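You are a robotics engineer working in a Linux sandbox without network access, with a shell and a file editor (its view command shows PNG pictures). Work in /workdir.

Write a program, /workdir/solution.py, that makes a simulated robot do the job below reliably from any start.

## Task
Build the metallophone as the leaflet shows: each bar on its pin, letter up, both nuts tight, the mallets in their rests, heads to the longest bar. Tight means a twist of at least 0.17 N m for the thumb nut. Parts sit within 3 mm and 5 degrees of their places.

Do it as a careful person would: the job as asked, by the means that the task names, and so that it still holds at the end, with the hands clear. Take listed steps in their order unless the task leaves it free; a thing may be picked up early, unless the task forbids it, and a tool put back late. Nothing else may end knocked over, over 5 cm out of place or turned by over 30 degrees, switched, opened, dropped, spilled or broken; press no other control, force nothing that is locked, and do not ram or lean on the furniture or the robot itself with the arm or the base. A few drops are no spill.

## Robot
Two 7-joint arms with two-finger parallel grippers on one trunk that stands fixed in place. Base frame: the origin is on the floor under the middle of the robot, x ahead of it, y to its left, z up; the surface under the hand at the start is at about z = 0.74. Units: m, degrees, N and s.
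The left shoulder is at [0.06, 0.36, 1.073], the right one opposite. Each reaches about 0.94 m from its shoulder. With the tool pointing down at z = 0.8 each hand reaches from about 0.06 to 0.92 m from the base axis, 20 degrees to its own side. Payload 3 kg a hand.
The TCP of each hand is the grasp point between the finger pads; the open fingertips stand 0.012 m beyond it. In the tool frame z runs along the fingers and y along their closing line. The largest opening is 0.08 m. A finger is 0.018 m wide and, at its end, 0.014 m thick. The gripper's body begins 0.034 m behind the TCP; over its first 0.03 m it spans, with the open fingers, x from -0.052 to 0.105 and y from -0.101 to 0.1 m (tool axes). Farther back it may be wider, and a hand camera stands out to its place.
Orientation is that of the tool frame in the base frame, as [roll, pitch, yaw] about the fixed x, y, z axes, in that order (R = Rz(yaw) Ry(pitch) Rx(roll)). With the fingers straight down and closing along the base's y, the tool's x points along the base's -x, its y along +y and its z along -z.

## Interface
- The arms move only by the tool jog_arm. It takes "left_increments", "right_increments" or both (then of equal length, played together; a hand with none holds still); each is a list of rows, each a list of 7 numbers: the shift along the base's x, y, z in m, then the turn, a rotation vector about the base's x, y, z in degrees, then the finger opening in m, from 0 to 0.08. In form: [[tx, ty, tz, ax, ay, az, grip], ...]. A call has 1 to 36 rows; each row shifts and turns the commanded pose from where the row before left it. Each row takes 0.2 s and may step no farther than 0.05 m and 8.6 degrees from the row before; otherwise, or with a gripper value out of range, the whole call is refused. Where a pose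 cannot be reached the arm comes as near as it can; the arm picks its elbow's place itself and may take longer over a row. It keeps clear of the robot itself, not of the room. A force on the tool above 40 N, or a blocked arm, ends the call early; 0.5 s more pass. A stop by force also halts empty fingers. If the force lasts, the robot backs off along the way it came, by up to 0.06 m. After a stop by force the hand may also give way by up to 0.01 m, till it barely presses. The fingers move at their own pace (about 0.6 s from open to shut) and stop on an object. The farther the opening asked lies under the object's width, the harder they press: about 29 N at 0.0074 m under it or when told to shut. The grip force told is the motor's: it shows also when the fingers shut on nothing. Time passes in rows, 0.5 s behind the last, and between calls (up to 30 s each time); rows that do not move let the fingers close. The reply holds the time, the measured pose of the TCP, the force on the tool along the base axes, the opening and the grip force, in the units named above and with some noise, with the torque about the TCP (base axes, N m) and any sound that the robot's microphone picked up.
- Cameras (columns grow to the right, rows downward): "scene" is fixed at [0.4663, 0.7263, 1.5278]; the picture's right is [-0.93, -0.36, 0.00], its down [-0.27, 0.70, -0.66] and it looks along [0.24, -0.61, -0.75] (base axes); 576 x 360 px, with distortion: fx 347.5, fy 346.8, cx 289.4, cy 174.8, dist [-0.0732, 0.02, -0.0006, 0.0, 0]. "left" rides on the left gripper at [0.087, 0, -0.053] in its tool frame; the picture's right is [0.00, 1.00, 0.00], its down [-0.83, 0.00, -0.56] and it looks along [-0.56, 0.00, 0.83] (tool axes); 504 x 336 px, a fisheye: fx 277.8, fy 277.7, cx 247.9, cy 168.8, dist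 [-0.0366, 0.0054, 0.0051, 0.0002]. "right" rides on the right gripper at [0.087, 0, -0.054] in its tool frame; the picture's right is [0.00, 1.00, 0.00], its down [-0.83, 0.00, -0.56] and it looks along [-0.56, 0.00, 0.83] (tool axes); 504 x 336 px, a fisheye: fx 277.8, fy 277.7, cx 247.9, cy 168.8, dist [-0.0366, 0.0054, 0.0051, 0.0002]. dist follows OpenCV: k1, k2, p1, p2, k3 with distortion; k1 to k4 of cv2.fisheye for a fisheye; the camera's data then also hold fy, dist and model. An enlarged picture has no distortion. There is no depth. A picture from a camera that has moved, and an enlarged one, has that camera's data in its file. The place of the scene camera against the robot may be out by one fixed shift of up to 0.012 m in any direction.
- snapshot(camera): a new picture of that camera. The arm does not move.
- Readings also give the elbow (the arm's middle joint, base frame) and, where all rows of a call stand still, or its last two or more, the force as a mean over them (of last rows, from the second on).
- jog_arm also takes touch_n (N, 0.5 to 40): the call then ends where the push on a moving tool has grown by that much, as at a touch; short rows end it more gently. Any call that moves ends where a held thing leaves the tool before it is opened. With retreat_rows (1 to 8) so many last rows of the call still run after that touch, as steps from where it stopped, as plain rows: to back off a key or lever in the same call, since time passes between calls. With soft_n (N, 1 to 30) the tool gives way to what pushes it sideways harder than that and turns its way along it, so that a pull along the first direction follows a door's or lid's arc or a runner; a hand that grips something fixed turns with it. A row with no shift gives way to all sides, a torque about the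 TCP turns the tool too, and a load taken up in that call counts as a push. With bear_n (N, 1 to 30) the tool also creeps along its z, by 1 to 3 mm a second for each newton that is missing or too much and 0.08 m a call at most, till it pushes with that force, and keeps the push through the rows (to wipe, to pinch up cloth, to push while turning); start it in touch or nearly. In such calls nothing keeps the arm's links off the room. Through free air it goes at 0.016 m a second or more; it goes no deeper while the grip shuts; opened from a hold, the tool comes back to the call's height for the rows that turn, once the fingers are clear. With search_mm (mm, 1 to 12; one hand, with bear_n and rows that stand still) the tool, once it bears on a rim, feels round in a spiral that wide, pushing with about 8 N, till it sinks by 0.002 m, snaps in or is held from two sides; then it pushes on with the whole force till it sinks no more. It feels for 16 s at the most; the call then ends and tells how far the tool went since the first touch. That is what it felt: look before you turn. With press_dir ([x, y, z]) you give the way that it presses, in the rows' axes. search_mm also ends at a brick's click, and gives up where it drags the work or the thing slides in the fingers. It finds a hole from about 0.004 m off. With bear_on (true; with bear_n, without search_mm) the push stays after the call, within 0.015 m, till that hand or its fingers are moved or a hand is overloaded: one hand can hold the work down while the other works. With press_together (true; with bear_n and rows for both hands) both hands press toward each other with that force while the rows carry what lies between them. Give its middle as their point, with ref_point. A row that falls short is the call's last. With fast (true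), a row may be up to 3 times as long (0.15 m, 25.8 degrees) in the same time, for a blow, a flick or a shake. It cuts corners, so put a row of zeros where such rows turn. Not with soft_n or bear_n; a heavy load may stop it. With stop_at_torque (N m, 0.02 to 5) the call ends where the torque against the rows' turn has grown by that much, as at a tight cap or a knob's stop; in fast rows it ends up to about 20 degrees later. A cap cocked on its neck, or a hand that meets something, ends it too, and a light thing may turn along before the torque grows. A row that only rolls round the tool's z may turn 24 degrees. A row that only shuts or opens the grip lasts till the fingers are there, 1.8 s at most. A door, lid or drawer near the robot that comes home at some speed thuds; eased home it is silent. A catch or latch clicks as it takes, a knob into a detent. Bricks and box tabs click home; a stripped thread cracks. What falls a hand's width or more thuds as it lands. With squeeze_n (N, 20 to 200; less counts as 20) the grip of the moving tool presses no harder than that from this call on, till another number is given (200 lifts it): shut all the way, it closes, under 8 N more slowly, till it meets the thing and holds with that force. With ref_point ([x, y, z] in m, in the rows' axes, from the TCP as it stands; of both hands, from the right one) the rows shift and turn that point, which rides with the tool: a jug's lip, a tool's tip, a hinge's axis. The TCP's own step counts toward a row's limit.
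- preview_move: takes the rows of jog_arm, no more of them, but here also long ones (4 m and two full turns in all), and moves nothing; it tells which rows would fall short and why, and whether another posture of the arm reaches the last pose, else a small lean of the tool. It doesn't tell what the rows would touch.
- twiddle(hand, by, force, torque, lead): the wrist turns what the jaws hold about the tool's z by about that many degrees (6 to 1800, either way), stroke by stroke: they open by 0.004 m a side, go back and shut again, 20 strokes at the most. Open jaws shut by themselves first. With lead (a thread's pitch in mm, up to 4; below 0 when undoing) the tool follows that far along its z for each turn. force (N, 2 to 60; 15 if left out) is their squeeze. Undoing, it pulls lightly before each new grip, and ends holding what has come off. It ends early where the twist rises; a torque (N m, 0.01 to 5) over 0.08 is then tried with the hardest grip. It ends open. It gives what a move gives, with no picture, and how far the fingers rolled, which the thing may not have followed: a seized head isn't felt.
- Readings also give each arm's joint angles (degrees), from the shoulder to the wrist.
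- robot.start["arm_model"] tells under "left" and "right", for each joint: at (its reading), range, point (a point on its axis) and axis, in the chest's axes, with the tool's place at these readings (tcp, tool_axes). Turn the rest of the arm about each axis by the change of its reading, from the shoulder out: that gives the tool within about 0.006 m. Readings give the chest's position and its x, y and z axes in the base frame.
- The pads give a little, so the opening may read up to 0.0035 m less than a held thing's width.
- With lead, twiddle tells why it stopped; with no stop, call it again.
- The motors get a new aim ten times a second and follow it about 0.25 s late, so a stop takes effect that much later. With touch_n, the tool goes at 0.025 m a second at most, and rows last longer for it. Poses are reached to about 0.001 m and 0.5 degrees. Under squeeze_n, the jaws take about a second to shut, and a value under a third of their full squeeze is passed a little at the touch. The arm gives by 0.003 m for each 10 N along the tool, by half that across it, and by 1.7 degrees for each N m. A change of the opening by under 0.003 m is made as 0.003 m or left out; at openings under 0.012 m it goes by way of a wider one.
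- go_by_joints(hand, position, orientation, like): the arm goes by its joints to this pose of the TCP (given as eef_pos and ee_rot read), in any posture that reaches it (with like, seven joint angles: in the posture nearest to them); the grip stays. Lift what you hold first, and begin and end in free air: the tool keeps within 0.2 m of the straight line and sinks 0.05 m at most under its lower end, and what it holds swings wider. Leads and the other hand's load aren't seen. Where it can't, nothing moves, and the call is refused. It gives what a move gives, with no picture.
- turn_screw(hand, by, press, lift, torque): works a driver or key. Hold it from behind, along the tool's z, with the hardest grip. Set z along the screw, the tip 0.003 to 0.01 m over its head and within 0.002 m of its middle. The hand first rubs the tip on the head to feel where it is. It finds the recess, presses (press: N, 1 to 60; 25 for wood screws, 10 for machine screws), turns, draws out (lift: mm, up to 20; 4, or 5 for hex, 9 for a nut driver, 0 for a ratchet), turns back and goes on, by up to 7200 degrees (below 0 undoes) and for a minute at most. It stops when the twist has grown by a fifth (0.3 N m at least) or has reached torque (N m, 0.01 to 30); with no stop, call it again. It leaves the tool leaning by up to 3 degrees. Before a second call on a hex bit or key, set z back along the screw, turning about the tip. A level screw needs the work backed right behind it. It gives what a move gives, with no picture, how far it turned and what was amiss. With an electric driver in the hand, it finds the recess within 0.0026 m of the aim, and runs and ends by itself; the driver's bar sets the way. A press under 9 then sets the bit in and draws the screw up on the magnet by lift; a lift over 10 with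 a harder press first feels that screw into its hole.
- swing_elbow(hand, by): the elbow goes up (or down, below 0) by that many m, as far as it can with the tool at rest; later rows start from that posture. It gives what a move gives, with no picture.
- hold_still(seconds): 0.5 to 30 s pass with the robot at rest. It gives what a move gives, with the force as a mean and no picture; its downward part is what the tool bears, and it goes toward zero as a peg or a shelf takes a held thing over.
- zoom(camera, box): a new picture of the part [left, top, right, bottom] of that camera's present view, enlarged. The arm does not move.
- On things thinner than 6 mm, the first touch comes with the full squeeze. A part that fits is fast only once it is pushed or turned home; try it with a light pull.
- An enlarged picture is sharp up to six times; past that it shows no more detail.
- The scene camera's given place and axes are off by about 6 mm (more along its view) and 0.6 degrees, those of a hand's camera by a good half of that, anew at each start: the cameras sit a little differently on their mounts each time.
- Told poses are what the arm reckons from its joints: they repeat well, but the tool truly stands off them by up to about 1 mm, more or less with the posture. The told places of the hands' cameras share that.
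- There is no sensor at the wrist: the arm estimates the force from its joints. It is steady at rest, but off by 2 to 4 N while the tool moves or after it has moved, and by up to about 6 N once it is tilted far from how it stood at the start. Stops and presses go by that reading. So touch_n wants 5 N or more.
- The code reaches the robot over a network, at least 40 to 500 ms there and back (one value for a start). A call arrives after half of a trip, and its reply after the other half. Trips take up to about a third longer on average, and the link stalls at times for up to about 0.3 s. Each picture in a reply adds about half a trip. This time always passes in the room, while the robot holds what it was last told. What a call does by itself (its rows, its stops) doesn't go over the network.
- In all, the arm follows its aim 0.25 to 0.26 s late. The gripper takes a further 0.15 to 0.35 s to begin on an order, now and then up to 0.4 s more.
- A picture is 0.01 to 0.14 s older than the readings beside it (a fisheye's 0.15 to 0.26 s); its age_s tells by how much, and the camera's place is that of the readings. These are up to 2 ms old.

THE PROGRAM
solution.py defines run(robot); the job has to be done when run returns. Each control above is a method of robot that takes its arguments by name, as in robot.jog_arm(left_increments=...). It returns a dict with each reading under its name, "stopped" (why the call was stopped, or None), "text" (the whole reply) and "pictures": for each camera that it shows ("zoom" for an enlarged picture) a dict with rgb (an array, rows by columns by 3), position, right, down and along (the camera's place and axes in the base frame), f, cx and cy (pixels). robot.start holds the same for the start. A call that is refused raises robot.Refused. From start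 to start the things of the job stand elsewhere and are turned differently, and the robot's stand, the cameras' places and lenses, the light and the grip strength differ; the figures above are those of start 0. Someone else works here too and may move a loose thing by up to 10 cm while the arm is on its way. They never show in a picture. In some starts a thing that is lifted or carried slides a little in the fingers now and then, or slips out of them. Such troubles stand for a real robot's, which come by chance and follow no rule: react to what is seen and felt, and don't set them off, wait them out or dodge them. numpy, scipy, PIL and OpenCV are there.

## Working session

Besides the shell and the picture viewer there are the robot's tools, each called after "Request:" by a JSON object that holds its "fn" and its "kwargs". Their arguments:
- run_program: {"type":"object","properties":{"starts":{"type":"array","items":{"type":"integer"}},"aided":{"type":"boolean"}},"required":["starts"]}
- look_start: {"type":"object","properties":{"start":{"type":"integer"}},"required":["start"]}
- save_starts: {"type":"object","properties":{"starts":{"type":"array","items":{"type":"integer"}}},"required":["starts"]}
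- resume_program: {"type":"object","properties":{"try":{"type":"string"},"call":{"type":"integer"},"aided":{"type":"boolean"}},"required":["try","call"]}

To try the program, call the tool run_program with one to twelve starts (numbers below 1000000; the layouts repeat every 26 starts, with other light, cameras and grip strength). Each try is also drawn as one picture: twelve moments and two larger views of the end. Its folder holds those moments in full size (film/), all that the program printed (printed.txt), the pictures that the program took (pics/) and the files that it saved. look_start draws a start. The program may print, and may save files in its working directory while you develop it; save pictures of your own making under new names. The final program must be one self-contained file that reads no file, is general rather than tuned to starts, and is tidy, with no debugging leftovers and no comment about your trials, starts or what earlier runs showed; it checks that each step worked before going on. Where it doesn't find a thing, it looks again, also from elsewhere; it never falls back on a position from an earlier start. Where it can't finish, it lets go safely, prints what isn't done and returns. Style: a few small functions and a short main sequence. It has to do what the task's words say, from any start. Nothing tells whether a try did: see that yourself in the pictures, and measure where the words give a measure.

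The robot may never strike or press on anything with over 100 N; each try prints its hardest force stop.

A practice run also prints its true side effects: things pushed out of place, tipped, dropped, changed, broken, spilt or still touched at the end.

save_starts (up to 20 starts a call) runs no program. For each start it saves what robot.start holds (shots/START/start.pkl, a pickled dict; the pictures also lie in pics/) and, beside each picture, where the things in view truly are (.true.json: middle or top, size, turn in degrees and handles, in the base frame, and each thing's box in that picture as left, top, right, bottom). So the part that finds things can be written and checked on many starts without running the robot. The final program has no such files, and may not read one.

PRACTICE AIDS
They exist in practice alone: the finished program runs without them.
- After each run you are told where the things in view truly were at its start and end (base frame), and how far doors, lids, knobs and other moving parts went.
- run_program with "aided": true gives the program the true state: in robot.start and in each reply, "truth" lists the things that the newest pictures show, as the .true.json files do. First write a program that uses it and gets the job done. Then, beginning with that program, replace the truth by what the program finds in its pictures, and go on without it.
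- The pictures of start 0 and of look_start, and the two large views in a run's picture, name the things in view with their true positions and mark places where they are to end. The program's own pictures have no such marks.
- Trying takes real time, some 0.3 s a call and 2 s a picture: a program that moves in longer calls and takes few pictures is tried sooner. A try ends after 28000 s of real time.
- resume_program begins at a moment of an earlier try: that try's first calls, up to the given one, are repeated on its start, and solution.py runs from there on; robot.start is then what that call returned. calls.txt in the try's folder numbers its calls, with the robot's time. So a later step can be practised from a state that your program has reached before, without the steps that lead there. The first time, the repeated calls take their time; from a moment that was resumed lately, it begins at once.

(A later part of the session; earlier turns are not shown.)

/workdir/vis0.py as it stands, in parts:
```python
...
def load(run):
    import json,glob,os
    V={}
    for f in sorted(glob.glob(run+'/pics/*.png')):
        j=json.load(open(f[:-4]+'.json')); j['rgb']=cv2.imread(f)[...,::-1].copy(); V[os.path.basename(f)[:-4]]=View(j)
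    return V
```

```bash
cd /workdir && cut -c1-200 runs/039_start18/log.txt | grep -vE "recognise (red|orange|yellow|green|teal|blue|purple|white)" | awk '$1>=55 && $1<=125'; echo ......; cut -c1-200 runs/039_start18/log.txt | awk '$1>=465 && $1<=640' | grep -v CHECKP
```

```text
57 t153   fit#1 frame 0.78 [793.8 133.1 738.9|-0.0 -0.0 -93.8] d (0.5 1.8 0.8 -0 -0 -0.2) err (-0.2 0.1 -0.6) tilt 0
62 t158   fit#2 frame 0.77 [793.8 133.1 739.1|-0.0 -0.0 -93.8] d (-0.1 0 0.1 -0 0 0) err (-0.1 0.1 -0.4) tilt 0
65 t165 gripped 0.0139 [0.3 1.0 -34.0|-0.0 -0.0 174.8] (-0.2 0.2 0 0 0 -0) (1.7 1.1 1.9)
66 t167 MISHAP frame it isn't in the fingers
71 t173 STOP jog_arm stopped in row 3 (left hand): the force on the tool changed by as much as was asked; the c
77 t180 recognise frame 0.98 [791.9 134.1 739.1|-0.0 -0.0 -94.6] err (-0.1 -0.9 -0.4) tilt 0
77 t180 choose frame 1 left [0.0 1.3 34.0|0.0 0.0 -174.8] [680.0 130.5 740.0|0.0 0.0 -90.0] [7.4 40.8 5.9 69.0 -4.3 70.2 -76.4]
81 t191   fit#3 frame 0.77 [792.0 134.4 738.6|-0.0 -0.0 -94.7] d (-0.3 0.1 -0.5 -0 -0 -0.1) err (-0 -0.6 -0.9) tilt 0
86 t196   fit#4 frame 0.77 [791.9 134.4 739.0|-0.0 0.0 -94.7] d (-0.1 -0.1 0.3 -0 0 -0) err (-0.1 -0.6 -0.5) tilt 0
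89 t203 gripped 0.0139 [0.4 1.3 -33.5|-0.0 0.2 174.9] (-0.1 0 -0.5 0 0.2 -0.1) (0.8 1.3 2.4)
90 t205 MISHAP frame it isn't in the fingers
91 t206 STOP jog_arm stopped in row 4 (left hand): the held thing left the tool; the commanded pose is now the measured one
94 t210 STOP jog_arm stopped in row 4 (left hand): the force on the tool passed its limit at 40 N (the readings are from after the stop); the commanded pose is now the measured one
95 t211 STOP jog_arm stopped in row 4 (left hand): the force on the tool changed by as much as was asked; the c
101 t218 recognise frame 0.95 [789.7 136.0 738.4|-0.0 -0.0 -95.3] err (0.7 -1 -1.1) tilt 0
101 t218 choose frame 1 left [0.0 1.3 34.0|0.0 0.0 -174.8] [680.0 130.5 740.0|0.0 0.0 -90.0] [6.1 41.0 7.8 69.0 -5.6 70.3 -76.2]
105 t230   fit#5 frame 0.79 [789.4 136.3 738.9|-0.0 -0.0 -95.4] d (-0.3 -0.4 0.5 -0 -0 -0.1) err (0.4 -0.7 -0.6) tilt 0
110 t235   fit#6 frame 0.74 [789.4 136.4 738.9|-0.0 -0.0 -95.3] d (-0.1 0 -0.1 -0 -0 0) err (0.4 -0.6 -0.6) tilt 0
113 t242 gripped 0.0139 [0.1 1.3 -33.6|-0.1 0.2 174.9] (0.2 0.1 -0.4 -0.1 0.2 -0.1) (2 0.3 1.3)
122 t254   fit#7 frame 0.75 [679.9 129.9 738.7|-0.0 -0.0 -89.8] d (0.6 -0.1 -1.3 -0 -0 0.2) err (-0.1 -0.1 -0.8) tilt 0
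122 t254 ===== pin rail
122 t254 CHECKPOINT 122
122 t254 choose pin rail 19 left [-19.0 0.0 6.0|0.0 0.0 180.0] [751.9 130.3 772.6|-0.0 -0.0 -89.8] [12.3 33.9 8.9 101.5 -7.1 45.0 -65.4]
......
475 t912   fit#130 keeper strip 0.59 [764.9 -225.9 752.5|-0.3 0.2 179.1] d (-1 -3.5 1.1 -0.1 0.2 0.3) err (0.9 -1.9 -1.5) tilt 0
480 t920   fit#131 keeper strip 0.64 [764.0 -225.1 753.6|-0.1 0.0 178.8] d (0.9 -0.8 1.2 0.2 -0.2 -0.3) err (-0 -1.1 -0.4) tilt 0
483 t930 gripped 0.0172 [0.2 -0.2 -12.7|-0.6 0.1 -0.1] (-0.2 0.1 0.2 0.5 -0.1 0.1) (-0.4 -2.1 1.7)
486 t935 STOP jog_arm stopped in row 8 (right hand): the held thing left the tool; the commanded pose is now the measured one
486 t935 TEXT jog_arm heard: thud
486 t935 MISHAP keeper strip the hand didn't get there
490 t940 recognise keeper strip 0.69 [768.3 -293.4 755.7|7.8 4.0 -0.5] err (55.7 -179.1 1.7) tilt 179
490 t940 choose keeper strip 130 right [-30.0 0.0 12.5|0.0 0.0 180.0] [599.7 131.1 771.5|0.0 0.0 90.5] [-10.7 22.8 19.9 99.7 -9.0 58.9 -32.7]
500 t953   fit#132 keeper strip 0.31 [767.0 -289.1 741.7|6.4 0.0 -1.0] d (-0.4 2.4 -14.5 -1.4 -4 0) err (54 -174.7 -12.3) tilt 179
500 t953 MISHAP keeper strip it isn't where it was
504 t961 recognise keeper strip 0.52 [885.3 -293.1 749.8|-0.8 0.3 178.6] err (172.3 -178.1 -4.2) tilt 179
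521 t996 recognise keeper strip 0.99 [712.5 -120.2 749.9|-5.8 0.4 16.8] err (-0.6 -4.7 -4.1) tilt 179
521 t996 choose keeper strip 84 left [-30.0 0.0 12.5|0.0 0.0 0.0] [751.7 132.4 806.5|0.0 0.0 90.5] [-8.6 16.8 -9.8 104.2 3.3 59.3 -19.7]
532 t1019   fit#133 keeper strip 0.68 [712.2 -113.8 755.1|1.0 1.3 17.0] d (1.5 5.7 5.8 6.8 0.8 0.3) err (-0.6 1.1 1) tilt 179
532 t1019 MISHAP keeper strip it isn't where it was
536 t1029 recognise keeper strip 1.04 [715.3 -116.6 747.4|0.8 0.3 17.4] err (2.3 -1.6 -6.6) tilt 179
536 t1029 choose keeper strip 77 left [0.0 0.0 14.2|0.0 -22.0 0.0] [751.7 132.4 806.5|0.0 0.0 90.5] [19.5 54.3 22.9 48.5 -18.5 80.1 -68.4]
543 t1041 TEXT jog_arm left hand out of reach, approached as far as the arm can: row 8 (row 8: the arm is stretched; short by 0.006 m and 6.0 degrees)
545 t1041   fit#134 keeper strip 0.7 [713.7 -113.6 754.5|1.4 1.5 16.8] d (-0.6 3.4 7.1 0.6 1.2 -0.6) err (0.9 1.4 0.5) tilt 179
546 t1048 TEXT jog_arm left hand out of reach, approached as far as the arm can: row 2 (row 2: the arm is stretched; short by 0.005 m and 4.0 degrees)
548 t1048   fit#135 keeper strip 0.71 [713.6 -113.6 754.4|1.5 1.4 16.8] d (-0.1 0 -0.1 0.1 -0.1 0) err (0.7 1.3 0.4) tilt 179
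550 t1056 TEXT jog_arm left hand out of reach, approached as far as the arm can: row 5 (row 5: the arm is stretched; short by 0.004 m and 2.0 degrees)
550 t1056 blocked (84.3 68.9 67.3 22.7 11.8 89.4) (0.7 1 2.1)
550 t1056 MISHAP keeper strip the fingers met something
554 t1060 recognise keeper strip 0.76 [760.1 -105.6 742.6|-0.8 4.6 15.3] err (47.5 9.6 -11.4) tilt 179
554 t1060 choose keeper strip 106 left [-30.0 0.0 14.2|0.0 -22.0 0.0] [751.7 132.4 806.5|0.0 0.0 90.5] [33.5 41.1 -2.1 68.5 1.3 70.3 -43.7]
566 t1090   fit#136 keeper strip 0.32 [737.9 -112.3 743.0|-1.4 5.4 14.9] d (-23.2 -0.6 -1.5 -0.6 0.8 -0.4) err (25.3 3 -11.1) tilt 179
566 t1090 MISHAP keeper strip it isn't where it was
570 t1101 recognise keeper strip 1.09 [717.8 -117.4 745.8|0.0 1.4 16.9] err (4.9 -2.4 -8.2) tilt 179
570 t1101 choose keeper strip 90 left [0.0 0.0 14.2|0.0 22.0 180.0] [751.7 132.4 806.5|0.0 0.0 90.5] [29.6 53.2 0.2 47.3 -0.1 79.6 -45.1]
580 t1114   fit#137 keeper strip 0.79 [713.4 -114.6 752.3|1.1 1.1 17.0] d (-3.5 4 6.4 1.1 -0.3 0.1) err (0.5 0.4 -1.7) tilt 179
585 t1124   fit#138 keeper strip 0.76 [713.5 -114.6 752.3|1.2 1.1 17.0] d (0 -0.1 -0.1 0.1 0 0) err (0.6 0.3 -1.7) tilt 179
587 t1133 blocked (-0.2 0.5 2.5 -0.1 0 -0.1) (2.4 0.8 5.1)
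589 t1135 gripped 0.0172 [6.5 -0.1 -16.3|1.0 23.1 -179.9] (-1.1 0.1 3.1 -0.1 0 -0.1) (3.5 -0.2 1.3)
594 t1141   fit#139 keeper strip 0.79 [752.1 131.6 875.0|0.0 1.3 90.4] d (0 -0.2 1 0 1.2 0.1) err (0.1 -0.3 -1) tilt 179
594 t1141 held [6.1 0.2 -15.4|0.1 23.2 -179.8]
594 t1141   fit#140 frame 0.57 [680.6 131.8 739.1|0.0 -0.0 -89.4] d (-0 0.9 -0.4 0 0 0.1) err (0.6 -0.2 -0.4) tilt 0
594 t1141 align 1.38 (-0.97 0.46 68.89 0.02 1.27 -0.19)
597 t1146   fit#141 keeper strip 0.77 [752.6 132.7 833.5|-0.3 0.2 91.0] d (-0 0.4 -0.1 -0 0.1 0.1) err (-0.4 0.7 -0.5) tilt 180
597 t1146 held [6.1 -0.2 -15.5|0.1 23.2 -179.8]
597 t1146   fit#142 frame 0.72 [679.0 132.7 738.6|0.0 -0.0 -89.7] d (-0.9 -1.6 -0.4 0 -0 -0.4) err (-1 0.7 -0.9) tilt 0
597 t1146 align 3.79 (-0.31 -1.62 27.86 -0.29 0.22 0.73)
601 t1151   fit#143 keeper strip 0.82 [750.9 133.2 833.2|0.0 -0.2 90.2] d (0 -0.3 0 0 0.1 -0) err (-0.1 0.2 -0.8) tilt 180
601 t1151 held [6.1 0.1 -15.4|0.1 23.3 -179.8]
601 t1151   fit#144 frame 0.69 [678.9 133.0 738.5|0.0 -0.0 -89.8] d (-0.3 -0.1 -0.1 -0 -0 -0.1) err (-1.1 1 -1) tilt 0
601 t1151 align 0.16 (-0.03 -0.04 27.72 0.01 -0.18 0.04)
609 t1188   fit#145 keeper strip 0.88 [750.8 133.3 806.1|-0.1 0.1 90.5] d (0 0.1 -0 -0 0.4 0.4) err (-0.2 0.3 -0.9) tilt 180
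609 t1188 held [6.1 0.1 -15.5|0.2 23.7 -179.4]
609 t1188 lowered 0 (0.11 0.11 0.57 -0.09 0.09 0.35) (2.1 -1.1 4.3)
621 t1202   fit#146 frame 0.54 [678.8 131.6 739.0|0.0 0.0 -89.6] d (1.4 -0.1 0.5 -0 0 0.2) err (-0.2 -0.4 -0.5) tilt 0
621 t1202   fit#147 keeper strip 0.69 [750.6 133.7 807.0|-0.6 -0.4 90.3] d (0.5 0.3 1.5 -0.6 -0.4 0.2) err (-0.5 0.7 0) tilt 180
621 t1202 offset keeper strip (-1.64 -0.24 1.04 0.63 0.39 -0.04)
621 t1202 ===== thumb nut
621 t1202 choose thumb nut 1 left [0.0 0.0 15.2|0.0 0.0 90.0] [749.7 302.1 816.0|0.0 -0.0 0.4] [28.5 39.3 -28.9 91.8 21.8 54.5 37.4]
625 t1218   fit#148 thumb nut 0.92 [608.6 530.5 744.2|-0.2 0.1 -0.0] d (0.9 -0.4 1 -0.2 0.1 -0) err (0.6 -0.5 -0.3) tilt 0
630 t1224   fit#149 thumb nut 0.95 [608.5 530.1 743.6|-0.5 0.1 -0.0] d (-0.1 -0.4 -0.6 -0.4 -0 -0) err (0.5 -0.9 -0.9) tilt 0
633 t1232 gripped 0.0241 [-0.0 0.6 -15.5|-0.5 -0.0 -90.0] (0 -0.6 0.3 0.1 0 0) (0.5 1.3 3.1)
639 t1236 comes_free (28.46 27.59 20.13)
639 t1236 comes_free says True
```

```bash
cd /workdir && sed -n '64,72p;88,97p' runs/039_start18/calls.txt | cut -c1-200; echo; grep -B12 -A6 "40 N" runs/039_start9/log.txt | cut -c1-200; grep -h "comes_free" runs/039_*/log.txt | cut -c1-80 | awk '{$1="";$2="";print}' | paste - - 
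```

```text
64 164.0 s jog_arm
65 165.2 s jog_arm
66 167.0 s jog_arm
67 168.4 s jog_arm
68 169.6 s jog_arm
69 170.6 s jog_arm
70 172.0 s jog_arm
71 173.2 s jog_arm
72 174.4 s jog_arm
88 202.3 s jog_arm
89 203.3 s jog_arm
90 205.1 s jog_arm
91 206.3 s jog_arm
92 207.4 s jog_arm
93 208.4 s jog_arm
94 209.7 s jog_arm
95 211.2 s jog_arm
96 212.8 s jog_arm
97 214.6 s jog_arm

121 t306   fit#17 red bar 0.98 [859.4 -181.9 754.2|-0.5 -0.3 -3.4] d (1.1 3.6 -1 -0.1 -0.2 0.4) err (1.3 0.1 0.2) tilt 0
126 t312   fit#18 red bar 0.97 [859.5 -182.2 754.7|-1.1 -0.4 -3.4] d (0.2 -0.3 0.5 -0.6 -0.1 -0) err (1.5 -0.2 0.7) tilt 0
129 t321 gripped 0.0243 [-2.4 -0.1 -11.8|-1.0 11.9 -0.0] (-0.2 0.1 -0.1 -0.1 -0.3 0) (-0.1 0.3 0.7)
135 t329   fit#19 red bar 0.93 [601.9 -49.0 778.8|-0.0 0.1 0.0] d (-0.3 0.1 -0.4 -0 -0 -0.1) err (0.9 0 -0.2) tilt 0
135 t329 held [-2.7 0.1 -12.2|-0.0 12.0 -0.1]
143 t341   fit#20 frame 0.59 [683.3 75.4 739.5|0.0 -0.0 -90.8] d (-0.1 3.2 0.1 0 0 -0.7) err (3.3 -0.6 -0) tilt 0
143 t341   fit#21 red bar 0.9 [601.7 -49.1 750.5|0.0 0.1 -0.1] d (-0 0.4 1 0 0.1 0.1) err (0.7 -0.1 -0.5) tilt 0
143 t341 offset red bar (-110.4 -258.61 -37.01 0.01 0.1 0.76)
143 t341 choose red bar 64 left [0.0 0.0 13.6|0.0 -12.0 0.0] [715.8 207.9 787.5|-0.0 -0.0 -0.8] [-1.1 17.4 -18.1 103.9 6.1 59.8 -21.3]
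148 t360   fit#22 red bar 0.88 [599.3 -48.8 749.3|0.0 0.5 0.4] d (-2.4 0.2 -1.2 0 0.4 0.5) err (-1.6 0.2 -1.7) tilt 0
153 t366   fit#23 red bar 0.92 [599.4 -48.8 749.6|-0.0 0.3 0.5] d (0.1 0 0.3 -0 -0.2 0) err (-1.6 0.2 -1.4) tilt 0
155 t373 blocked (0.4 -0.4 1.3 0 -0 0) (-0.9 0.6 4.2)
157 t375 STOP jog_arm stopped in row 1 (left hand): the force on the tool passed its limit at 40 N (the readings are from after the stop); the commanded pose is now the measured one
157 t375 gripped 0.024 [-3.1 0.0 -14.9|0.1 12.2 -0.0] (0.3 0 1.6 -0.1 0.1 0) (0 0 1)
163 t383   fit#24 red bar 0.92 [716.4 207.2 823.1|-0.1 -0.1 -0.7] d (0.6 -0.3 0.7 0 -0.1 0.1) err (-0.6 -0.8 -0.9) tilt 0
163 t383 held [-2.4 -0.3 -14.3|0.0 11.9 0.1]
163 t383   fit#25 frame 0.79 [679.7 75.2 740.0|0.0 0.0 -90.0] d (0.3 -3.6 0.5 0 0 0.8) err (-0.3 -0.8 0.5) tilt 0
163 t383   fit#26 pin rail 0.72 [752.0 75.2 774.6|0.4 -0.0 -90.1] d (-0 -0.1 -0 -0 -0 -0) err (-1.1 -0.8 1.1) tilt 0
163 t383 align 5.83 (5.91 -1.07 34.84 -0.04 0.35 -0.63)
  comes_free (11.01 12.66 5.58)	  comes_free says True
  comes_free (19.55 18.73 16.76)	  comes_free says True
  comes_free (31.63 31.98 13.34)	  comes_free says True
  comes_free (18.65 18.01 20.71)	  comes_free says True
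  comes_free (27.66 26.5 19.34)	  comes_free says True
  comes_free (16.56 15.66 16.26)	  comes_free says True
  comes_free (30.44 29.61 19.95)	  comes_free says True
  comes_free (18.55 18.17 20.64)	  comes_free says True
  comes_free (26.61 25.23 20.15)	  comes_free says True
  comes_free (20.76 18.91 22.21)	  comes_free says True
  comes_free (28.46 27.59 20.13)	  comes_free says True
  comes_free (16.69 18.67 19.64)	  comes_free says True
  comes_free (25.38 25.06 19.6)	  comes_free says True
  comes_free (18.55 17.97 15.72)	  comes_free says True
  comes_free (28.31 27.29 20.06)	  comes_free says True
  comes_free (17.22 16.13 15.64)	  comes_free says True
  comes_free (25.73 25.13 19.68)	  comes_free says True
  comes_free (18.47 18.27 18.06)	  comes_free says True
```

```bash
cd /workdir && cut -c1-200 runs/039_start10/log.txt | awk '$1>=490 && $1<=530'; echo ....;  cut -c1-200 runs/039_start19/log.txt | awk '$1>=640 && $1<=740' | grep -v "frame"
```

```text
490 t1032   fit#133 frame 0.5 [680.4 85.9 739.7|-0.0 0.0 -90.1] d (0.2 0.1 -1.2 -0 0 0.2) err (0.4 -0.1 0.2) tilt 0
490 t1032   fit#134 keeper strip 0.6 [754.1 85.6 802.6|-2.8 1.2 89.7] d (-0.2 -1.7 -5.3 -2.8 1.2 0) err (1.8 0.7 -4.4) tilt 0
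490 t1032 offset keeper strip (0.19 1.62 -4.1 2.83 -1.22 -0.18)
490 t1032 ===== thumb nut
490 t1032 CHECKPOINT 490
490 t1032 choose thumb nut 1 left [0.0 0.0 15.2|0.0 0.0 90.0] [752.7 255.8 816.7|0.0 0.0 -0.1] [19.5 37.5 -13.4 89.6 10.1 54.1 2.8]
494 t1050   fit#135 thumb nut 0.96 [612.3 491.4 744.2|-0.1 0.2 0.0] d (-0.3 -0.1 1.1 -0 0 0) err (-0.7 -0.6 -0.3) tilt 0
499 t1056   fit#136 thumb nut 0.51 [612.3 491.3 744.1|-0.1 0.2 0.0] d (-0 -0.1 -0.1 -0.1 -0 0) err (7.3 28.3 -0.4) tilt 0
499 t1056 MISHAP thumb nut it isn't where it was
504 t1065 recognise thumb nut 1.14 [603.5 460.7 739.5|0.2 -0.1 -0.0] err (-1.5 -2.3 -5) tilt 0
504 t1065 choose thumb nut 1 left [0.0 0.0 15.2|0.0 0.0 90.0] [752.7 255.8 816.7|0.0 0.0 -0.1] [-15.9 11.6 -5.4 114.4 1.3 54.0 -111.9]
508 t1069   fit#137 thumb nut 0.97 [604.0 462.3 743.9|0.0 0.3 0.0] d (0.4 1.6 4.4 -0.2 0.3 -0) err (-1 -0.7 -0.6) tilt 0
513 t1075   fit#138 thumb nut 0.9 [604.0 462.5 744.3|0.1 0.5 0.0] d (0 0.3 0.4 0.1 0.2 -0) err (-1 -0.5 -0.2) tilt 0
515 t1081 blocked (-0.2 -0.1 3.4 0.2 -0 -0) (-1.4 -0.4 6.2)
517 t1083 gripped 0.024 [0.2 -0.1 -18.8|0.1 0.4 -90.0] (-0.2 0.1 3.6 0.1 -0 -0) (0.5 0.5 -0.5)
523 t1088 comes_free (11.01 12.66 5.58)
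523 t1088 comes_free says True
527 t1093   fit#139 thumb nut 0.99 [752.4 255.6 852.9|0.0 -0.2 -0.0] d (-0.2 -0 0.3 0 -0.1 0) err (-0.6 -0.4 -0.6) tilt 0
527 t1093 held [0.2 0.2 -18.5|0.0 -0.1 -90.0]
527 t1093   fit#140 frame 0.78 [679.4 84.8 739.5|-0.0 -0.0 -89.5] d (1.2 -1 -0.2 0 -0 0.6) err (-0.6 -1.2 0) tilt 0
527 t1093 stud 0.97 (-0.21 0.14 -0) [750.0 255.6 816.5|-0.0 -0.0 -89.5]
527 t1093 align 2.4 (2.4 -0.06 36.39 0.03 -0.25 -0.53)
530 t1098   fit#141 thumb nut 0.97 [750.2 256.3 839.2|0.1 -0.4 0.5] d (-0.1 -0 0.3 0.1 -0.1 -0) err (0.1 0.2 -0.3) tilt 0
530 t1098 held [0.2 0.4 -18.3|0.1 -0.2 -90.0]
530 t1098   fit#142 frame 0.74 [679.8 84.6 739.6|-0.0 -0.0 -89.4] d (0.1 0.4 0.1 -0 -0 0) err (-0.2 -1.4 0.1) tilt 0
530 t1098 stud 0.86 (-0.08 0.16 -0) [750.2 255.4 816.6|-0.0 -0.0 -89.4]
530 t1098 align 0.82 (-0.05 0.81 22.68 0.09 -0.41 -0.07)
....
642 t1542   fit#162 mallet 0.52 [614.4 74.0 782.5|-0.2 -0.9 90.1] d (1 -0 0.9 0 -0.8 0) err (0.4 1 7.5) tilt 9
642 t1542 held [-8.4 -0.6 -1.4|0.0 -1.0 -0.5]
642 t1542 align 1.15 (0.82 -0.68 14.86 -0.2 -0.86 0.14)
646 t1547   fit#164 mallet 0.57 [614.2 73.1 781.5|-0.2 0.5 90.1] d (-0.4 0.1 -0.4 -0 0.3 0.1) err (0.2 1.1 7.5) tilt 5
646 t1547 held [-8.8 -0.5 -1.8|-0.0 -0.6 -0.4]
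646 t1547 align 0.4 (0.19 -0.35 13.96 -0.21 0.46 0.01)
648 t1553 STOP jog_arm stopped in row 5 (left hand): the force on the tool changed by as much as was asked; the c
650 t1553   fit#166 mallet 0.57 [614.3 72.5 775.4|0.1 0.1 90.3] d (-0.4 0 -0.4 0 0.2 0.3) err (0.3 0.5 7.4) tilt 5
650 t1553 held [-9.3 -0.5 -2.2|-0.0 -0.4 -0.1]
650 t1553 lowered 4.0 (-0.45 -0.48 7.87 0.09 0.11 0.19) (1.8 -1.3 2)
653 t1556   fit#167 mallet 0.53 [613.1 72.7 792.9|0.1 0.2 90.4] d (0 -0.1 0 0 -0 -0) err (1.1 0.7 6.9) tilt 5
653 t1556 held [-9.3 -0.6 -2.1|-0.0 -0.4 -0.1]
653 t1556 align 0.89 (-0.46 0.65 25.66 0.09 0.19 0.08)
656 t1560   fit#169 mallet 0.53 [613.1 73.3 781.5|0.1 0.0 90.4] d (0.2 -0.1 0.7 0 -0.2 0) err (1.1 0.3 7.5) tilt 5
656 t1560 held [-9.1 -0.7 -1.5|-0.0 -0.6 -0.1]
656 t1560 align 1.24 (0.24 0.56 14.35 0.09 0.04 0.44)
660 t1565   fit#171 mallet 0.51 [613.4 73.4 781.4|0.1 0.0 90.5] d (-0 -0.1 -0.1 -0 0 0) err (0.4 0.4 8.4) tilt 5
660 t1565 held [-9.1 -0.8 -1.6|-0.0 -0.6 -0.0]
660 t1565 align 1.07 (0.33 0.45 14.05 0.09 0.05 0.38)
664 t1570   fit#173 mallet 0.52 [613.6 73.2 781.9|0.1 -0.1 90.0] d (0.1 0 0.5 0 -0.1 0.1) err (0.6 0.2 8.9) tilt 5
664 t1570 held [-9.0 -0.7 -1.1|-0.0 -0.7 0.0]
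664 t1570 align 0.24 (0.15 0.04 14.2 0.09 -0.05 0.1)
666 t1576 STOP jog_arm stopped in row 6 (left hand): the force on the tool changed by as much as was asked; the c
668 t1576   fit#175 mallet 0.6 [614.5 74.2 776.6|0.1 -0.1 90.3] d (0 0.1 0.2 0 -0 0.2) err (0.5 0.2 8.6) tilt 6
668 t1576 held [-8.9 -0.6 -0.9|-0.0 -0.7 0.2]
668 t1576 lowered 4.0 (1.09 -0.79 8.93 0.09 -0.1 0.38) (1.1 -0.2 1)
671 t1578   fit#176 mallet 0.57 [613.9 74.6 792.7|0.1 0.2 90.2] d (-0.2 -0 -0.9 -0 0.2 -0) err (0.9 0.6 7.7) tilt 6
671 t1578 held [-9.1 -0.7 -1.7|-0.0 -0.5 0.2]
671 t1578 align 1.68 (1.68 -0.04 25.54 0.09 0.16 0.08)
674 t1583   fit#178 mallet 0.54 [613.4 72.6 780.8|-0.3 -0.2 90.1] d (0.1 -0 0.2 0 -0 -0) err (0.4 0.6 7.8) tilt 6
674 t1583 held [-9.1 -0.7 -1.5|-0.0 -0.6 0.2]
674 t1583 align 0.73 (-0.54 0.48 12.88 -0.31 -0.18 0.01)
676 t1589 STOP jog_arm stopped in row 5 (left hand): the force on the tool changed by as much as was asked; the c
678 t1589   fit#180 mallet 0.6 [614.6 71.8 776.0|-0.3 -0.2 90.3] d (-0 0 -0.1 -0 0 0.1) err (0.6 0.8 8) tilt 6
678 t1589 held [-9.1 -0.7 -1.6|-0.0 -0.6 0.3]
678 t1589 lowered 4.0 (-1.37 -0.72 8.1 -0.31 -0.17 0.23) (0.7 0 2.1)
681 t1592   fit#181 mallet 0.55 [613.4 71.8 793.1|0.2 -0.0 90.2] d (0.1 -0.1 0.2 0 -0 -0.1) err (1.4 0.8 8.1) tilt 6
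681 t1592 held [-9.0 -0.8 -1.4|-0.0 -0.6 0.2]
681 t1592 align 1.6 (-1.5 0.45 25.41 0.19 -0.01 0.07)
684 t1596   fit#183 mallet 0.53 [613.2 72.7 781.6|0.2 -0.1 90.1] d (0.1 -0.1 0.2 0 -0 -0.1) err (1.2 0.7 7.6) tilt 6
684 t1596 held [-8.9 -0.9 -1.2|-0.0 -0.7 0.1]
684 t1596 align 1.06 (-0.57 0.82 13.79 0.19 -0.06 -0.08)
688 t1601   fit#185 mallet 0.54 [613.6 73.4 781.2|-0.0 0.6 90.1] d (-0.2 0.2 -0.5 -0 0.1 0) err (0.6 0.4 8.2) tilt 6
688 t1601 held [-9.1 -0.7 -1.7|-0.0 -0.5 0.1]
688 t1601 align 0.43 (0.33 -0.03 13.9 -0.01 0.57 0.21)
690 t1607 STOP jog_arm stopped in row 6 (left hand): the force on the tool changed by as much as was asked; the c
692 t1607   fit#187 mallet 0.58 [614.6 73.2 775.3|-0.1 0.2 90.1] d (-0.1 0.1 -0.3 -0 0.1 0) err (0.6 0.2 7.3) tilt 7
692 t1607 held [-9.2 -0.6 -2.1|-0.0 -0.5 0.2]
692 t1607 lowered 4.0 (0.14 -1.03 7.92 -0.11 0.24 0.14) (-0.5 -0.7 0.6)
693 t1610 MISHAP mallet it won't go onto its seat
698 t1620 STOP jog_arm stopped in row 8 (left hand): the force on the tool changed by as much as was asked; the c
704 t1628 recognise mallet 0.96 [763.7 482.0 756.1|0.0 0.2 -0.4] err (-1.3 -1 -1.9) tilt 9
704 t1628 choose mallet 42 left [-10.0 0.0 2.0|0.0 0.0 0.0] [613.6 73.0 767.3|0.0 -0.0 89.9] [-23.5 54.8 21.7 47.0 -17.8 80.6 -142.4]
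711 t1642   fit#188 mallet 0.85 [765.3 482.7 757.4|0.0 -0.3 -0.3] d (1.6 0.7 1.3 0 -0.5 0.1) err (0.3 -0.3 -0.6) tilt 9
716 t1649   fit#189 mallet 0.86 [765.3 482.7 757.5|0.1 -0.3 -0.3] d (-0 0 0.1 0 0 -0) err (0.3 -0.3 -0.5) tilt 9
719 t1657 gripped 0.0068 [10.8 -0.1 -1.8|0.2 -0.2 0.1] (-0.8 0.1 -0.2 -0.1 -0.1 -0.1) (1.8 1.4 1.1)
725 t1666   fit#190 mallet 0.95 [613.7 72.7 795.4|0.1 0.3 90.0] d (0 0 0 0 0 -0) err (-0.3 -0.3 -0.6) tilt 10
725 t1666 held [10.8 0.0 -1.8|-0.0 0.0 -0.0]
725 t1666 align 0.94 (-0.44 0.31 28.35 0.1 0.3 -0.6)
728 t1671   fit#192 mallet 0.95 [613.6 73.4 780.6|0.2 0.3 90.5] d (-0 0.1 0.1 -0 -0 0.1) err (-0.4 0.4 -0.4) tilt 10
728 t1671 held [10.8 0.1 -1.7|-0.0 -0.0 0.1]
728 t1671 align 1.42 (0.74 0.92 13.43 0.2 0.29 -0.33)
732 t1675   fit#194 mallet 0.96 [614.2 72.8 781.2|-0.2 -0.2 90.9] d (-0 -0.1 -0.2 0 0 -0.1) err (0.2 -0.2 -0.8) tilt 11
732 t1675 held [10.8 -0.0 -1.9|-0.0 0.0 -0.0]
732 t1675 align 0.51 (-0.26 -0.19 13.57 -0.2 -0.2 0.28)
736 t1681   fit#196 mallet 0.95 [614.7 72.8 771.5|0.3 0.1 90.8] d (-0 0 0 0 -0 0.1) err (-0.3 -0.2 -0.5) tilt 10
736 t1681 held [10.8 0.0 -1.8|-0.0 -0.0 0.0]
736 t1681 lowered 4.0 (-0.27 -0.68 3.93 0.3 0.1 0.25) (1.6 0.6 1)
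```

```bash
cd /workdir && ls runs/036_start16 runs/036_start16/pics | head -60; grep -h "thumb nut" shots/16/pics/000_scene.true.json | head -0; python3 -c "
import json
for c in ('scene','left','right'):
  for t in json.load(open('shots/16/pics/000_%s.true.json'%c))['things']:
    if 'nut' in t['name'] or 'tray' in t['name']: print(c,t)"; cut -c1-200 runs/036_start16/log.txt | head -40; ls tmp/*.py | tail -40
```

```text
runs/036_start16:
calls.txt
ck524.pkl
film
film.png
fit145.jpg
fit145.pkl
fit146.jpg
fit146.pkl
fit147.jpg
fit147.pkl
fit148.jpg
fit148.pkl
fit149.jpg
fit149.pkl
log.txt
pics
printed.txt
solution.py

runs/036_start16/pics:
574_zoom.json
574_zoom.png
577_left.json
577_left.png
578_zoom.json
578_zoom.png
582_left.json
582_left.png
583_zoom.json
583_zoom.png
587_left.json
587_left.png
589_left.json
589_left.png
595_left.json
595_left.png
596_zoom.json
596_zoom.png
599_left.json
599_left.png
600_zoom.json
600_zoom.png
604_left.json
604_left.png
605_zoom.json
605_zoom.png
609_left.json
609_left.png
610_zoom.json
610_zoom.png
615_left.json
615_left.png
617_left.json
617_left.png
scene {'name': 'thumb nut', 'centre': [0.574, 0.528, 0.753], 'size': [0.025, 0.025, 0.013], 'yaw': 180.0, 'tilt': 0, 'foot_top_z': [0.747, 0.76], 'box': [262, 290, 273, 301]}
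scene {'name': 'thumb nut', 'centre': [0.583, -0.118, 0.752], 'size': [0.025, 0.025, 0.013], 'yaw': 52.0, 'tilt': 7, 'foot_top_z': [0.744, 0.761], 'box': [360, 143, 368, 150]}
scene {'name': 'keeper tray', 'centre': [0.763, -0.185, 0.749], 'size': [0.215, 0.385, 0.018], 'yaw': -89.0, 'tilt': 0, 'foot_top_z': [0.74, 0.758], 'box': [259, 96, 384, 156]}
left {'name': 'thumb nut', 'centre': [0.574, 0.528, 0.753], 'size': [0.025, 0.025, 0.013], 'yaw': 180.0, 'tilt': 0, 'foot_top_z': [0.747, 0.76], 'box': [414, 85, 431, 104]}
left {'name': 'thumb nut', 'centre': [0.583, -0.118, 0.752], 'size': [0.025, 0.025, 0.013], 'yaw': 52.0, 'tilt': 7, 'foot_top_z': [0.744, 0.761], 'box': [42, 94, 57, 111]}
left {'name': 'keeper tray', 'centre': [0.763, -0.185, 0.749], 'size': [0.215, 0.385, 0.018], 'yaw': -89.0, 'tilt': 0, 'foot_top_z': [0.74, 0.758], 'box': [-4, 83, 120, 248]}
right {'name': 'thumb nut', 'centre': [0.574, 0.528, 0.753], 'size': [0.025, 0.025, 0.013], 'yaw': 180.0, 'tilt': 0, 'foot_top_z': [0.747, 0.76], 'box': [524, 127, 533, 139]}
right {'name': 'thumb nut', 'centre': [0.583, -0.118, 0.752], 'size': [0.025, 0.025, 0.013], 'yaw': 52.0, 'tilt': 7, 'foot_top_z': [0.744, 0.761], 'box': [277, 109, 294, 126]}
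right {'name': 'keeper tray', 'centre': [0.763, -0.185, 0.749], 'size': [0.215, 0.385, 0.018], 'yaw': -89.0, 'tilt': 0, 'foot_top_z': [0.74, 0.758], 'box': [172, 106, 307, 263]}
524 t0 ===== thumb nut
524 t0 CHECKPOINT 524
524 t0 choose thumb nut 1 left [0.0 0.0 15.2|0.0 0.0 90.0] [752.0 305.6 815.2|-0.0 0.0 0.3] [21.7 55.0 9.4 58.6 -8.5 67.0 -59.3]
528 t997   fit#145 thumb nut 0.94 [574.4 526.5 746.5|0.1 -0.1 -0.0] d (0.8 -2 3.7 -0.1 0.2 -0) err (0.4 -1.5 -0) tilt 0
533 t1003   fit#146 thumb nut 0.96 [574.3 526.2 746.0|-0.1 -0.2 -0.0] d (-0.1 -0.3 -0.5 -0.2 -0.1 0) err (0.3 -1.8 -0.5) tilt 0
536 t1010 gripped 0.0244 [0.1 0.5 -15.0|-0.2 -0.2 -89.8] (-0.1 -0.5 -0.2 -0 -0.1 -0.2) (1.2 1.9 -1)
539 t1012 comes_free 0.2716654188782257 (9.49 10.13)
542 t1017 STOP jog_arm stopped in row 8 (left hand): the held thing left the tool; the commanded pose is now the measured one
542 t1017 MISHAP thumb nut the hand didn't get there
546 t1022 recognise thumb nut 1.27 [688.3 454.7 744.7|-4.2 -0.7 0.0] err (3.2 -4.8 -7.8) tilt 9
546 t1022 choose thumb nut 1 left [0.0 0.0 15.2|0.0 0.0 90.0] [752.0 305.6 815.2|-0.0 0.0 0.3] [-23.0 8.2 -2.7 119.1 0.5 52.7 -116.0]
550 t1027   fit#147 thumb nut 0.63 [683.3 454.3 747.7|-14.4 7.4 0.1] d (-5 -0.6 3 -10.1 7.9 1.4) err (-0.9 -4.1 -5) tilt 9
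550 t1027 MISHAP thumb nut it lies otherwise than it seemed
551 t1031 choose thumb nut 16 left [0.0 0.0 15.2|0.0 0.0 60.0] [752.0 305.6 815.2|-0.0 0.0 0.3] [-13.8 29.8 4.6 108.2 3.2 42.1 -102.1]
555 t1035   fit#148 thumb nut 0.99 [684.9 457.4 751.2|-11.1 -2.4 0.8] d (1.2 2.1 4.3 3.3 -9.7 -1.5) err (-0.4 -1.4 -1.4) tilt 9
560 t1040   fit#149 thumb nut 0.98 [685.4 458.5 752.1|-9.7 -2.8 0.9] d (0.5 0.9 1.1 1.4 -0.3 -0) err (0 -0.4 -0.5) tilt 9
563 t1049 gripped 0.0244 [-0.0 -0.3 -15.3|-0.1 0.1 -60.0] (-0 0.3 0.1 -0.1 -0.1 0) (0.5 1.9 -2)
566 t1050 comes_free 0.7185729681505683 (10.13 10.02)
571 t1062 END real 56
tmp/e.py
tmp/e1.py
tmp/exp_drift.py
tmp/exp_m.py
tmp/exp_n.py
tmp/exp_tw.py
tmp/sol_013.py
tmp/v.py
tmp/x.py
tmp/x1.py
tmp/x2.py
```

```bash
cd /workdir && python3 -c "
from PIL import Image
ims=[Image.open('runs/036_start16/pics/'+n+'.png').convert('RGB') for n in ('578_zoom','583_zoom','605_zoom','610_zoom')]
W=Image.new('RGB',(1008,1008))
for i,im in enumerate(ims): W.paste(im.crop((0,0,504,504)),(504*(i%2),504*(i//2)))
W.save('tmp/m.png')"; cat tmp/exp_n.py | head -60
```

```text
def _tr(arm, tag):
    r = arm.robot.snapshot(camera=arm.side)
    s = "; ".join("%s %s yaw %s tilt %s" % (t["name"][-4:], t["centre"], t["yaw"], t["tilt"]) for t in r["truth"] if ("nut" in t["name"] or "tray" in t["name"]) and t["centre"][1] > 0.3)
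    log(tag, s, arm.width, arm.force, arm.tq)
def carry(arm, part, goal):
    nut = pose(part.pose[:3, 3] + (0, 0, 0.013))
    arm.grip(0.032); arm.move(raised(arm.aim, 0.03), 0.01); arm.grip(0)
    for way in (0, 180, 90, 270, 45, 0, 180):
        T = nut @ pose(yaw=way) @ pose_mm(16.5, 0, 12)
        if arm.heading(T)[1] > 90: T = T @ pose(yaw=180)
        arm.move(raised(T, 0.02)); arm.move(raised(T, 0.002), 0.005)
        arm.move(raised(T, -0.014), 0.002, touch_n=32); _tr(arm, "press %d" % way)
        arm.robot.hold_still(seconds=5); _tr(arm, "  held")
        arm.move(raised(T, 0.02), 0.01); _tr(arm, "  off")
    raise Unfinished("experiment")
def clear_hands(bench): pass
_note = Arm.note
def note(self, reply):
    self.tq = np.array(reply[self.side + "_torque"]); return _note(self, reply)
Arm.note = note
```

View /workdir/tmp/m.png

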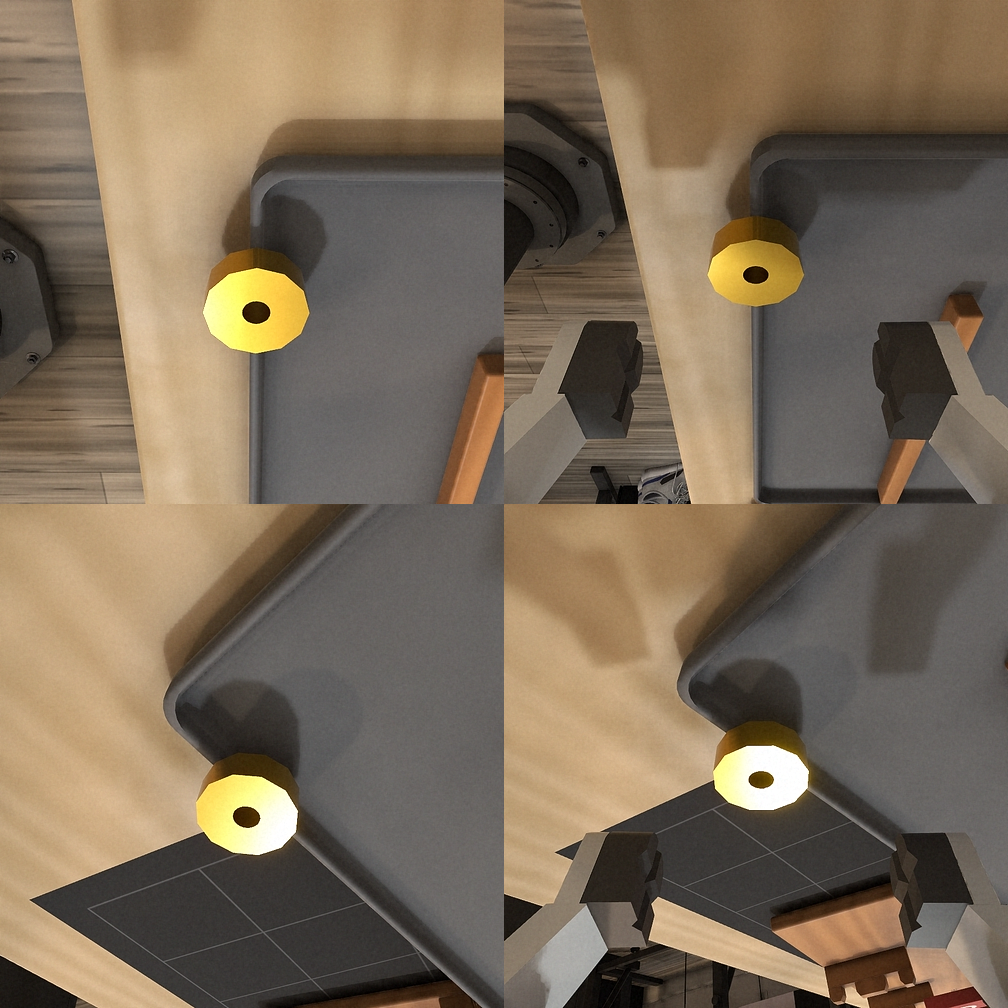

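```bash
cd /workdir && for r in 037 038; do grep -E "comes_free|gripped" runs/${r}_start16/log.txt; ls runs/${r}_start16/pics | tr '\n' ' '; echo; done; grep -E "comes_free \(|gripped 0.024" runs/039_start4/log.txt | tail -4; ls runs/039_start4/pics | grep png | tr '\n' ' ' | cut -c2500-4200; cat runs/038_start16/pics/$(ls runs/038_start16/pics | grep left.json | head -1)
```

```text
536 t1011 gripped 0.0244 [0.2 0.1 -15.8|0.2 -0.3 -90.2] (-0.2 -0.1 0.6 0.1 0 0.2) (2.2 0.1 -0.1)
540 t1014 comes_free 0.493904408722558 (4.4 4.04)
559 t1042 gripped 0.023 [0.2 -0.1 -15.1|0.2 0.3 -90.0] (-0.2 0.2 -0.1 -0.3 0.2 -0) (2.8 1.6 -1)
563 t1045 comes_free 0.5303131588277843 (3.99 3.59)
588 t1086 gripped 0.0228 [0.0 0.1 -15.2|-0.2 0.2 90.1] (0 -0.1 0 0.2 0.2 -0.1) (-0.5 -0.2 1.6)
592 t1089 comes_free 0.15535948952562587 (3.76 4.12)
619 t1142 gripped 0.0239 [0.1 0.9 -14.9|0.1 0.1 -119.8] (-0.1 -0.9 -0.3 -0 0.1 -0.2) (-0.6 1.6 0.9)
623 t1145 comes_free 0.2602153141715869 (3.74 3.98)
574_zoom.json 574_zoom.png 577_left.json 577_left.png 578_zoom.json 578_zoom.png 582_left.json 582_left.png 583_zoom.json 583_zoom.png 587_left.json 587_left.png 590_left.json 590_left.png 596_left.json 596_left.png 597_zoom.json 597_zoom.png 600_left.json 600_left.png 601_zoom.json 601_zoom.png 605_left.json 605_left.png 606_zoom.json 606_zoom.png 610_left.json 610_left.png 614_left.json 614_left.png 626_left.json 626_left.png 627_zoom.json 627_zoom.png 630_left.json 630_left.png 631_zoom.json 631_zoom.png 635_left.json 635_left.png 636_zoom.json 636_zoom.png 640_left.json 640_left.png 643_left.json 643_left.png 647_left.json 647_left.png 648_zoom.json 648_zoom.png 658_left.json 658_left.png 659_zoom.json 659_zoom.png 662_left.json 662_left.png 663_zoom.json 663_zoom.png 667_left.json 667_left.png 668_zoom.json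 668_zoom.png 672_left.json 672_left.png 675_left.json 675_left.png 681_left.json 681_left.png 682_zoom.json 682_zoom.png 686_left.json 686_left.png 687_zoom.json 687_zoom.png 690_left.json 690_left.png 691_zoom.json 691_zoom.png 694_left.json 694_left.png 695_zoom.json 695_zoom.png 698_left.json 698_left.png 699_zoom.json 699_zoom.png 702_left.json 702_left.png 703_zoom.json 703_zoom.png 706_left.json 706_left.png 707_zoom.json 707_zoom.png 710_left.json 710_left.png 711_zoom.json 711_zoom.png 714_left.json 714_left.png 715_zoom.json 715_zoom.png 718_left.json 718_left.png 719_zoom.json 719_zoom.png 722_left.json 722_left.png 723_zoom.json 723_zoom.png 726_left.json 726_left.png 727_zoom.json 727_zoom.png 731_left.json 731_left.png 732_zoom.json 732_zoom.png 
536 t1011 gripped 0.0244 [-0.1 -0.0 -14.6|0.8 -0.5 -89.7] (0.1 -0 -0.6 0.1 -0 -0.3) (2.4 -0.4 -1)
542 t1015 comes_free (13.44 14.32 20.73)
560 t1043 gripped 0.023 [-0.0 -0.0 -15.2|0.0 -0.1 -90.2] (0 -0 -0 0.1 0 0.2) (2.3 2.4 1.5)
566 t1047 comes_free (12.58 12.4 18.16)
590 t1087 gripped 0.0228 [-0.3 -0.3 -15.3|-0.2 -0.0 90.0] (0.3 0.3 0.1 -0 0.2 -0) (0.4 -1.6 0.4)
596 t1091 comes_free (12.61 13.03 16.98)
622 t1139 gripped 0.0239 [0.1 0.1 -14.8|-0.0 -0.1 -119.9] (-0.1 -0.1 -0.4 0 -0.1 -0.1) (1.5 1.5 0.1)
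628 t1143 comes_free (18.59 22.03 19.34)
654 t1183 gripped 0.0228 [-0.7 -0.0 -15.2|0.1 -0.1 90.2] (0.6 0 -0 -0.1 -0.1 -0.2) (0.2 -0.3 0.8)
660 t1187 comes_free (8.16 7.24 3.79)
574_zoom.json 574_zoom.png 577_left.json 577_left.png 578_zoom.json 578_zoom.png 582_left.json 582_left.png 583_zoom.json 583_zoom.png 587_left.json 587_left.png 590_left.json 590_left.png 592_left.json 592_left.png 597_left.json 597_left.png 598_zoom.json 598_zoom.png 601_left.json 601_left.png 602_zoom.json 602_zoom.png 606_left.json 606_left.png 607_zoom.json 607_zoom.png 612_left.json 612_left.png 615_left.json 615_left.png 617_left.json 617_left.png 628_left.json 628_left.png 629_zoom.json 629_zoom.png 632_left.json 632_left.png 633_zoom.json 633_zoom.png 637_left.json 637_left.png 638_zoom.json 638_zoom.png 642_left.json 642_left.png 645_left.json 645_left.png 647_left.json 647_left.png 650_left.json 650_left.png 651_zoom.json 651_zoom.png 661_left.json 661_left.png 662_zoom.json 662_zoom.png 665_left.json 665_left.png 666_zoom.json 666_zoom.png 670_left.json 670_left.png 671_zoom.json 671_zoom.png 675_left.json 675_left.png 678_left.json 678_left.png 680_left.json 680_left.png 685_left.json 685_left.png 686_zoom.json 686_zoom.png 689_left.json 689_left.png 690_zoom.json 690_zoom.png 694_left.json 694_left.png 695_zoom.json 695_zoom.png 698_left.json 698_left.png 699_zoom.json 699_zoom.png 703_left.json 703_left.png 704_zoom.json 704_zoom.png 708_left.json 708_left.png 711_left.json 711_left.png 713_left.json 713_left.png 724_left.json 724_left.png 725_zoom.json 725_zoom.png 728_left.json 728_left.png 729_zoom.json 729_zoom.png 732_left.json 732_left.png 733_zoom.json 733_zoom.png 737_left.json 737_left.png 738_zoom.json 738_zoom.png 741_left.json 741_left.png 742_zoom.json 742_zoom.png 745_left.json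 745_left.png 746_zoom.json 746_zoom.png 749_left.json 749_left.png 750_zoom.json 750_zoom.png 753_left.json 753_left.png 754_zoom.json 754_zoom.png 757_left.json 757_left.png 758_zoom.json 758_zoom.png 
538 t1260 gripped 0.0241 [-0.0 -0.1 -14.6|-0.4 -0.1 -90.1] (-0.1 0 -0.6 0.1 -0.4 0.1) (-1.1 -2 -1.7)
544 t1266 comes_free (28.31 27.29 20.06)
603 t1567 gripped 0.0241 [0.1 -0.1 -14.9|-0.3 0.2 90.1] (-0.1 0.1 -0.3 -0.1 0 -0.1) (0.1 1.4 0.9)
609 t1573 comes_free (17.22 16.13 15.64)
ng 527_left.png 528_zoom.png 530_left.png 531_zoom.png 534_left.png 535_zoom.png 539_left.png 540_zoom.png 548_left.png 549_zoom.png 551_left.png 552_zoom.png 555_left.png 556_zoom.png 563_left.png 564_zoom.png 570_left.png 571_zoom.png 573_left.png 574_zoom.png 576_left.png 577_zoom.png 580_left.png 581_zoom.png 585_left.png 586_zoom.png 590_left.png 593_left.png 595_left.png 598_left.png 599_zoom.png 602_left.png 603_zoom.png 606_left.png 607_zoom.png 613_left.png 614_zoom.png 644_left.png 645_zoom.png 649_right.png 650_zoom.png 654_right.png 655_zoom.png 659_right.png 662_right.png 664_right.png 667_right.png 668_zoom.png 670_right.png 671_zoom.png 675_right.png 676_zoom.png 681_right.png 682_zoom.png 725_right.png 726_zoom.png 729_left.png 730_zoom.png 735_left.png 736_zoom.png 740_left.png 741_zoom.png 749_left.png 750_zoom.png 752_left.png 753_zoom.png 756_left.png 757_zoom.png 762_left.png 763_zoom.png 765_left.png 766_zoom.png 769_right.png 770_zoom.png 773_right.png 774_zoom.png 779_right.png 780_zoom.png 788_right.png 789_zoom.png 791_right.png 792_zoom.png 795_right.png 796_zoom.png 799_right.png 800_zoom.png 805_right.png 806_zoom.png 808_right.png 809_zoom.png 812_left.png 813_zoom.png 815_left.png 816_zoom.png 
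{"position": [0.5742, 0.6147, 0.8808], "right": [1.0, -0.0056, -0.0024], "down": [-0.0033, -0.827, 0.5622], "along": [-0.0052, -0.5622, -0.827], "f": 277.8, "cx": 247.9, "cy": 168.8, "fy": 277.7, "dist": [-0.0366, 0.0054, 0.0051, 0.0002], "model": "fisheye", "age_s": 0.226}
```

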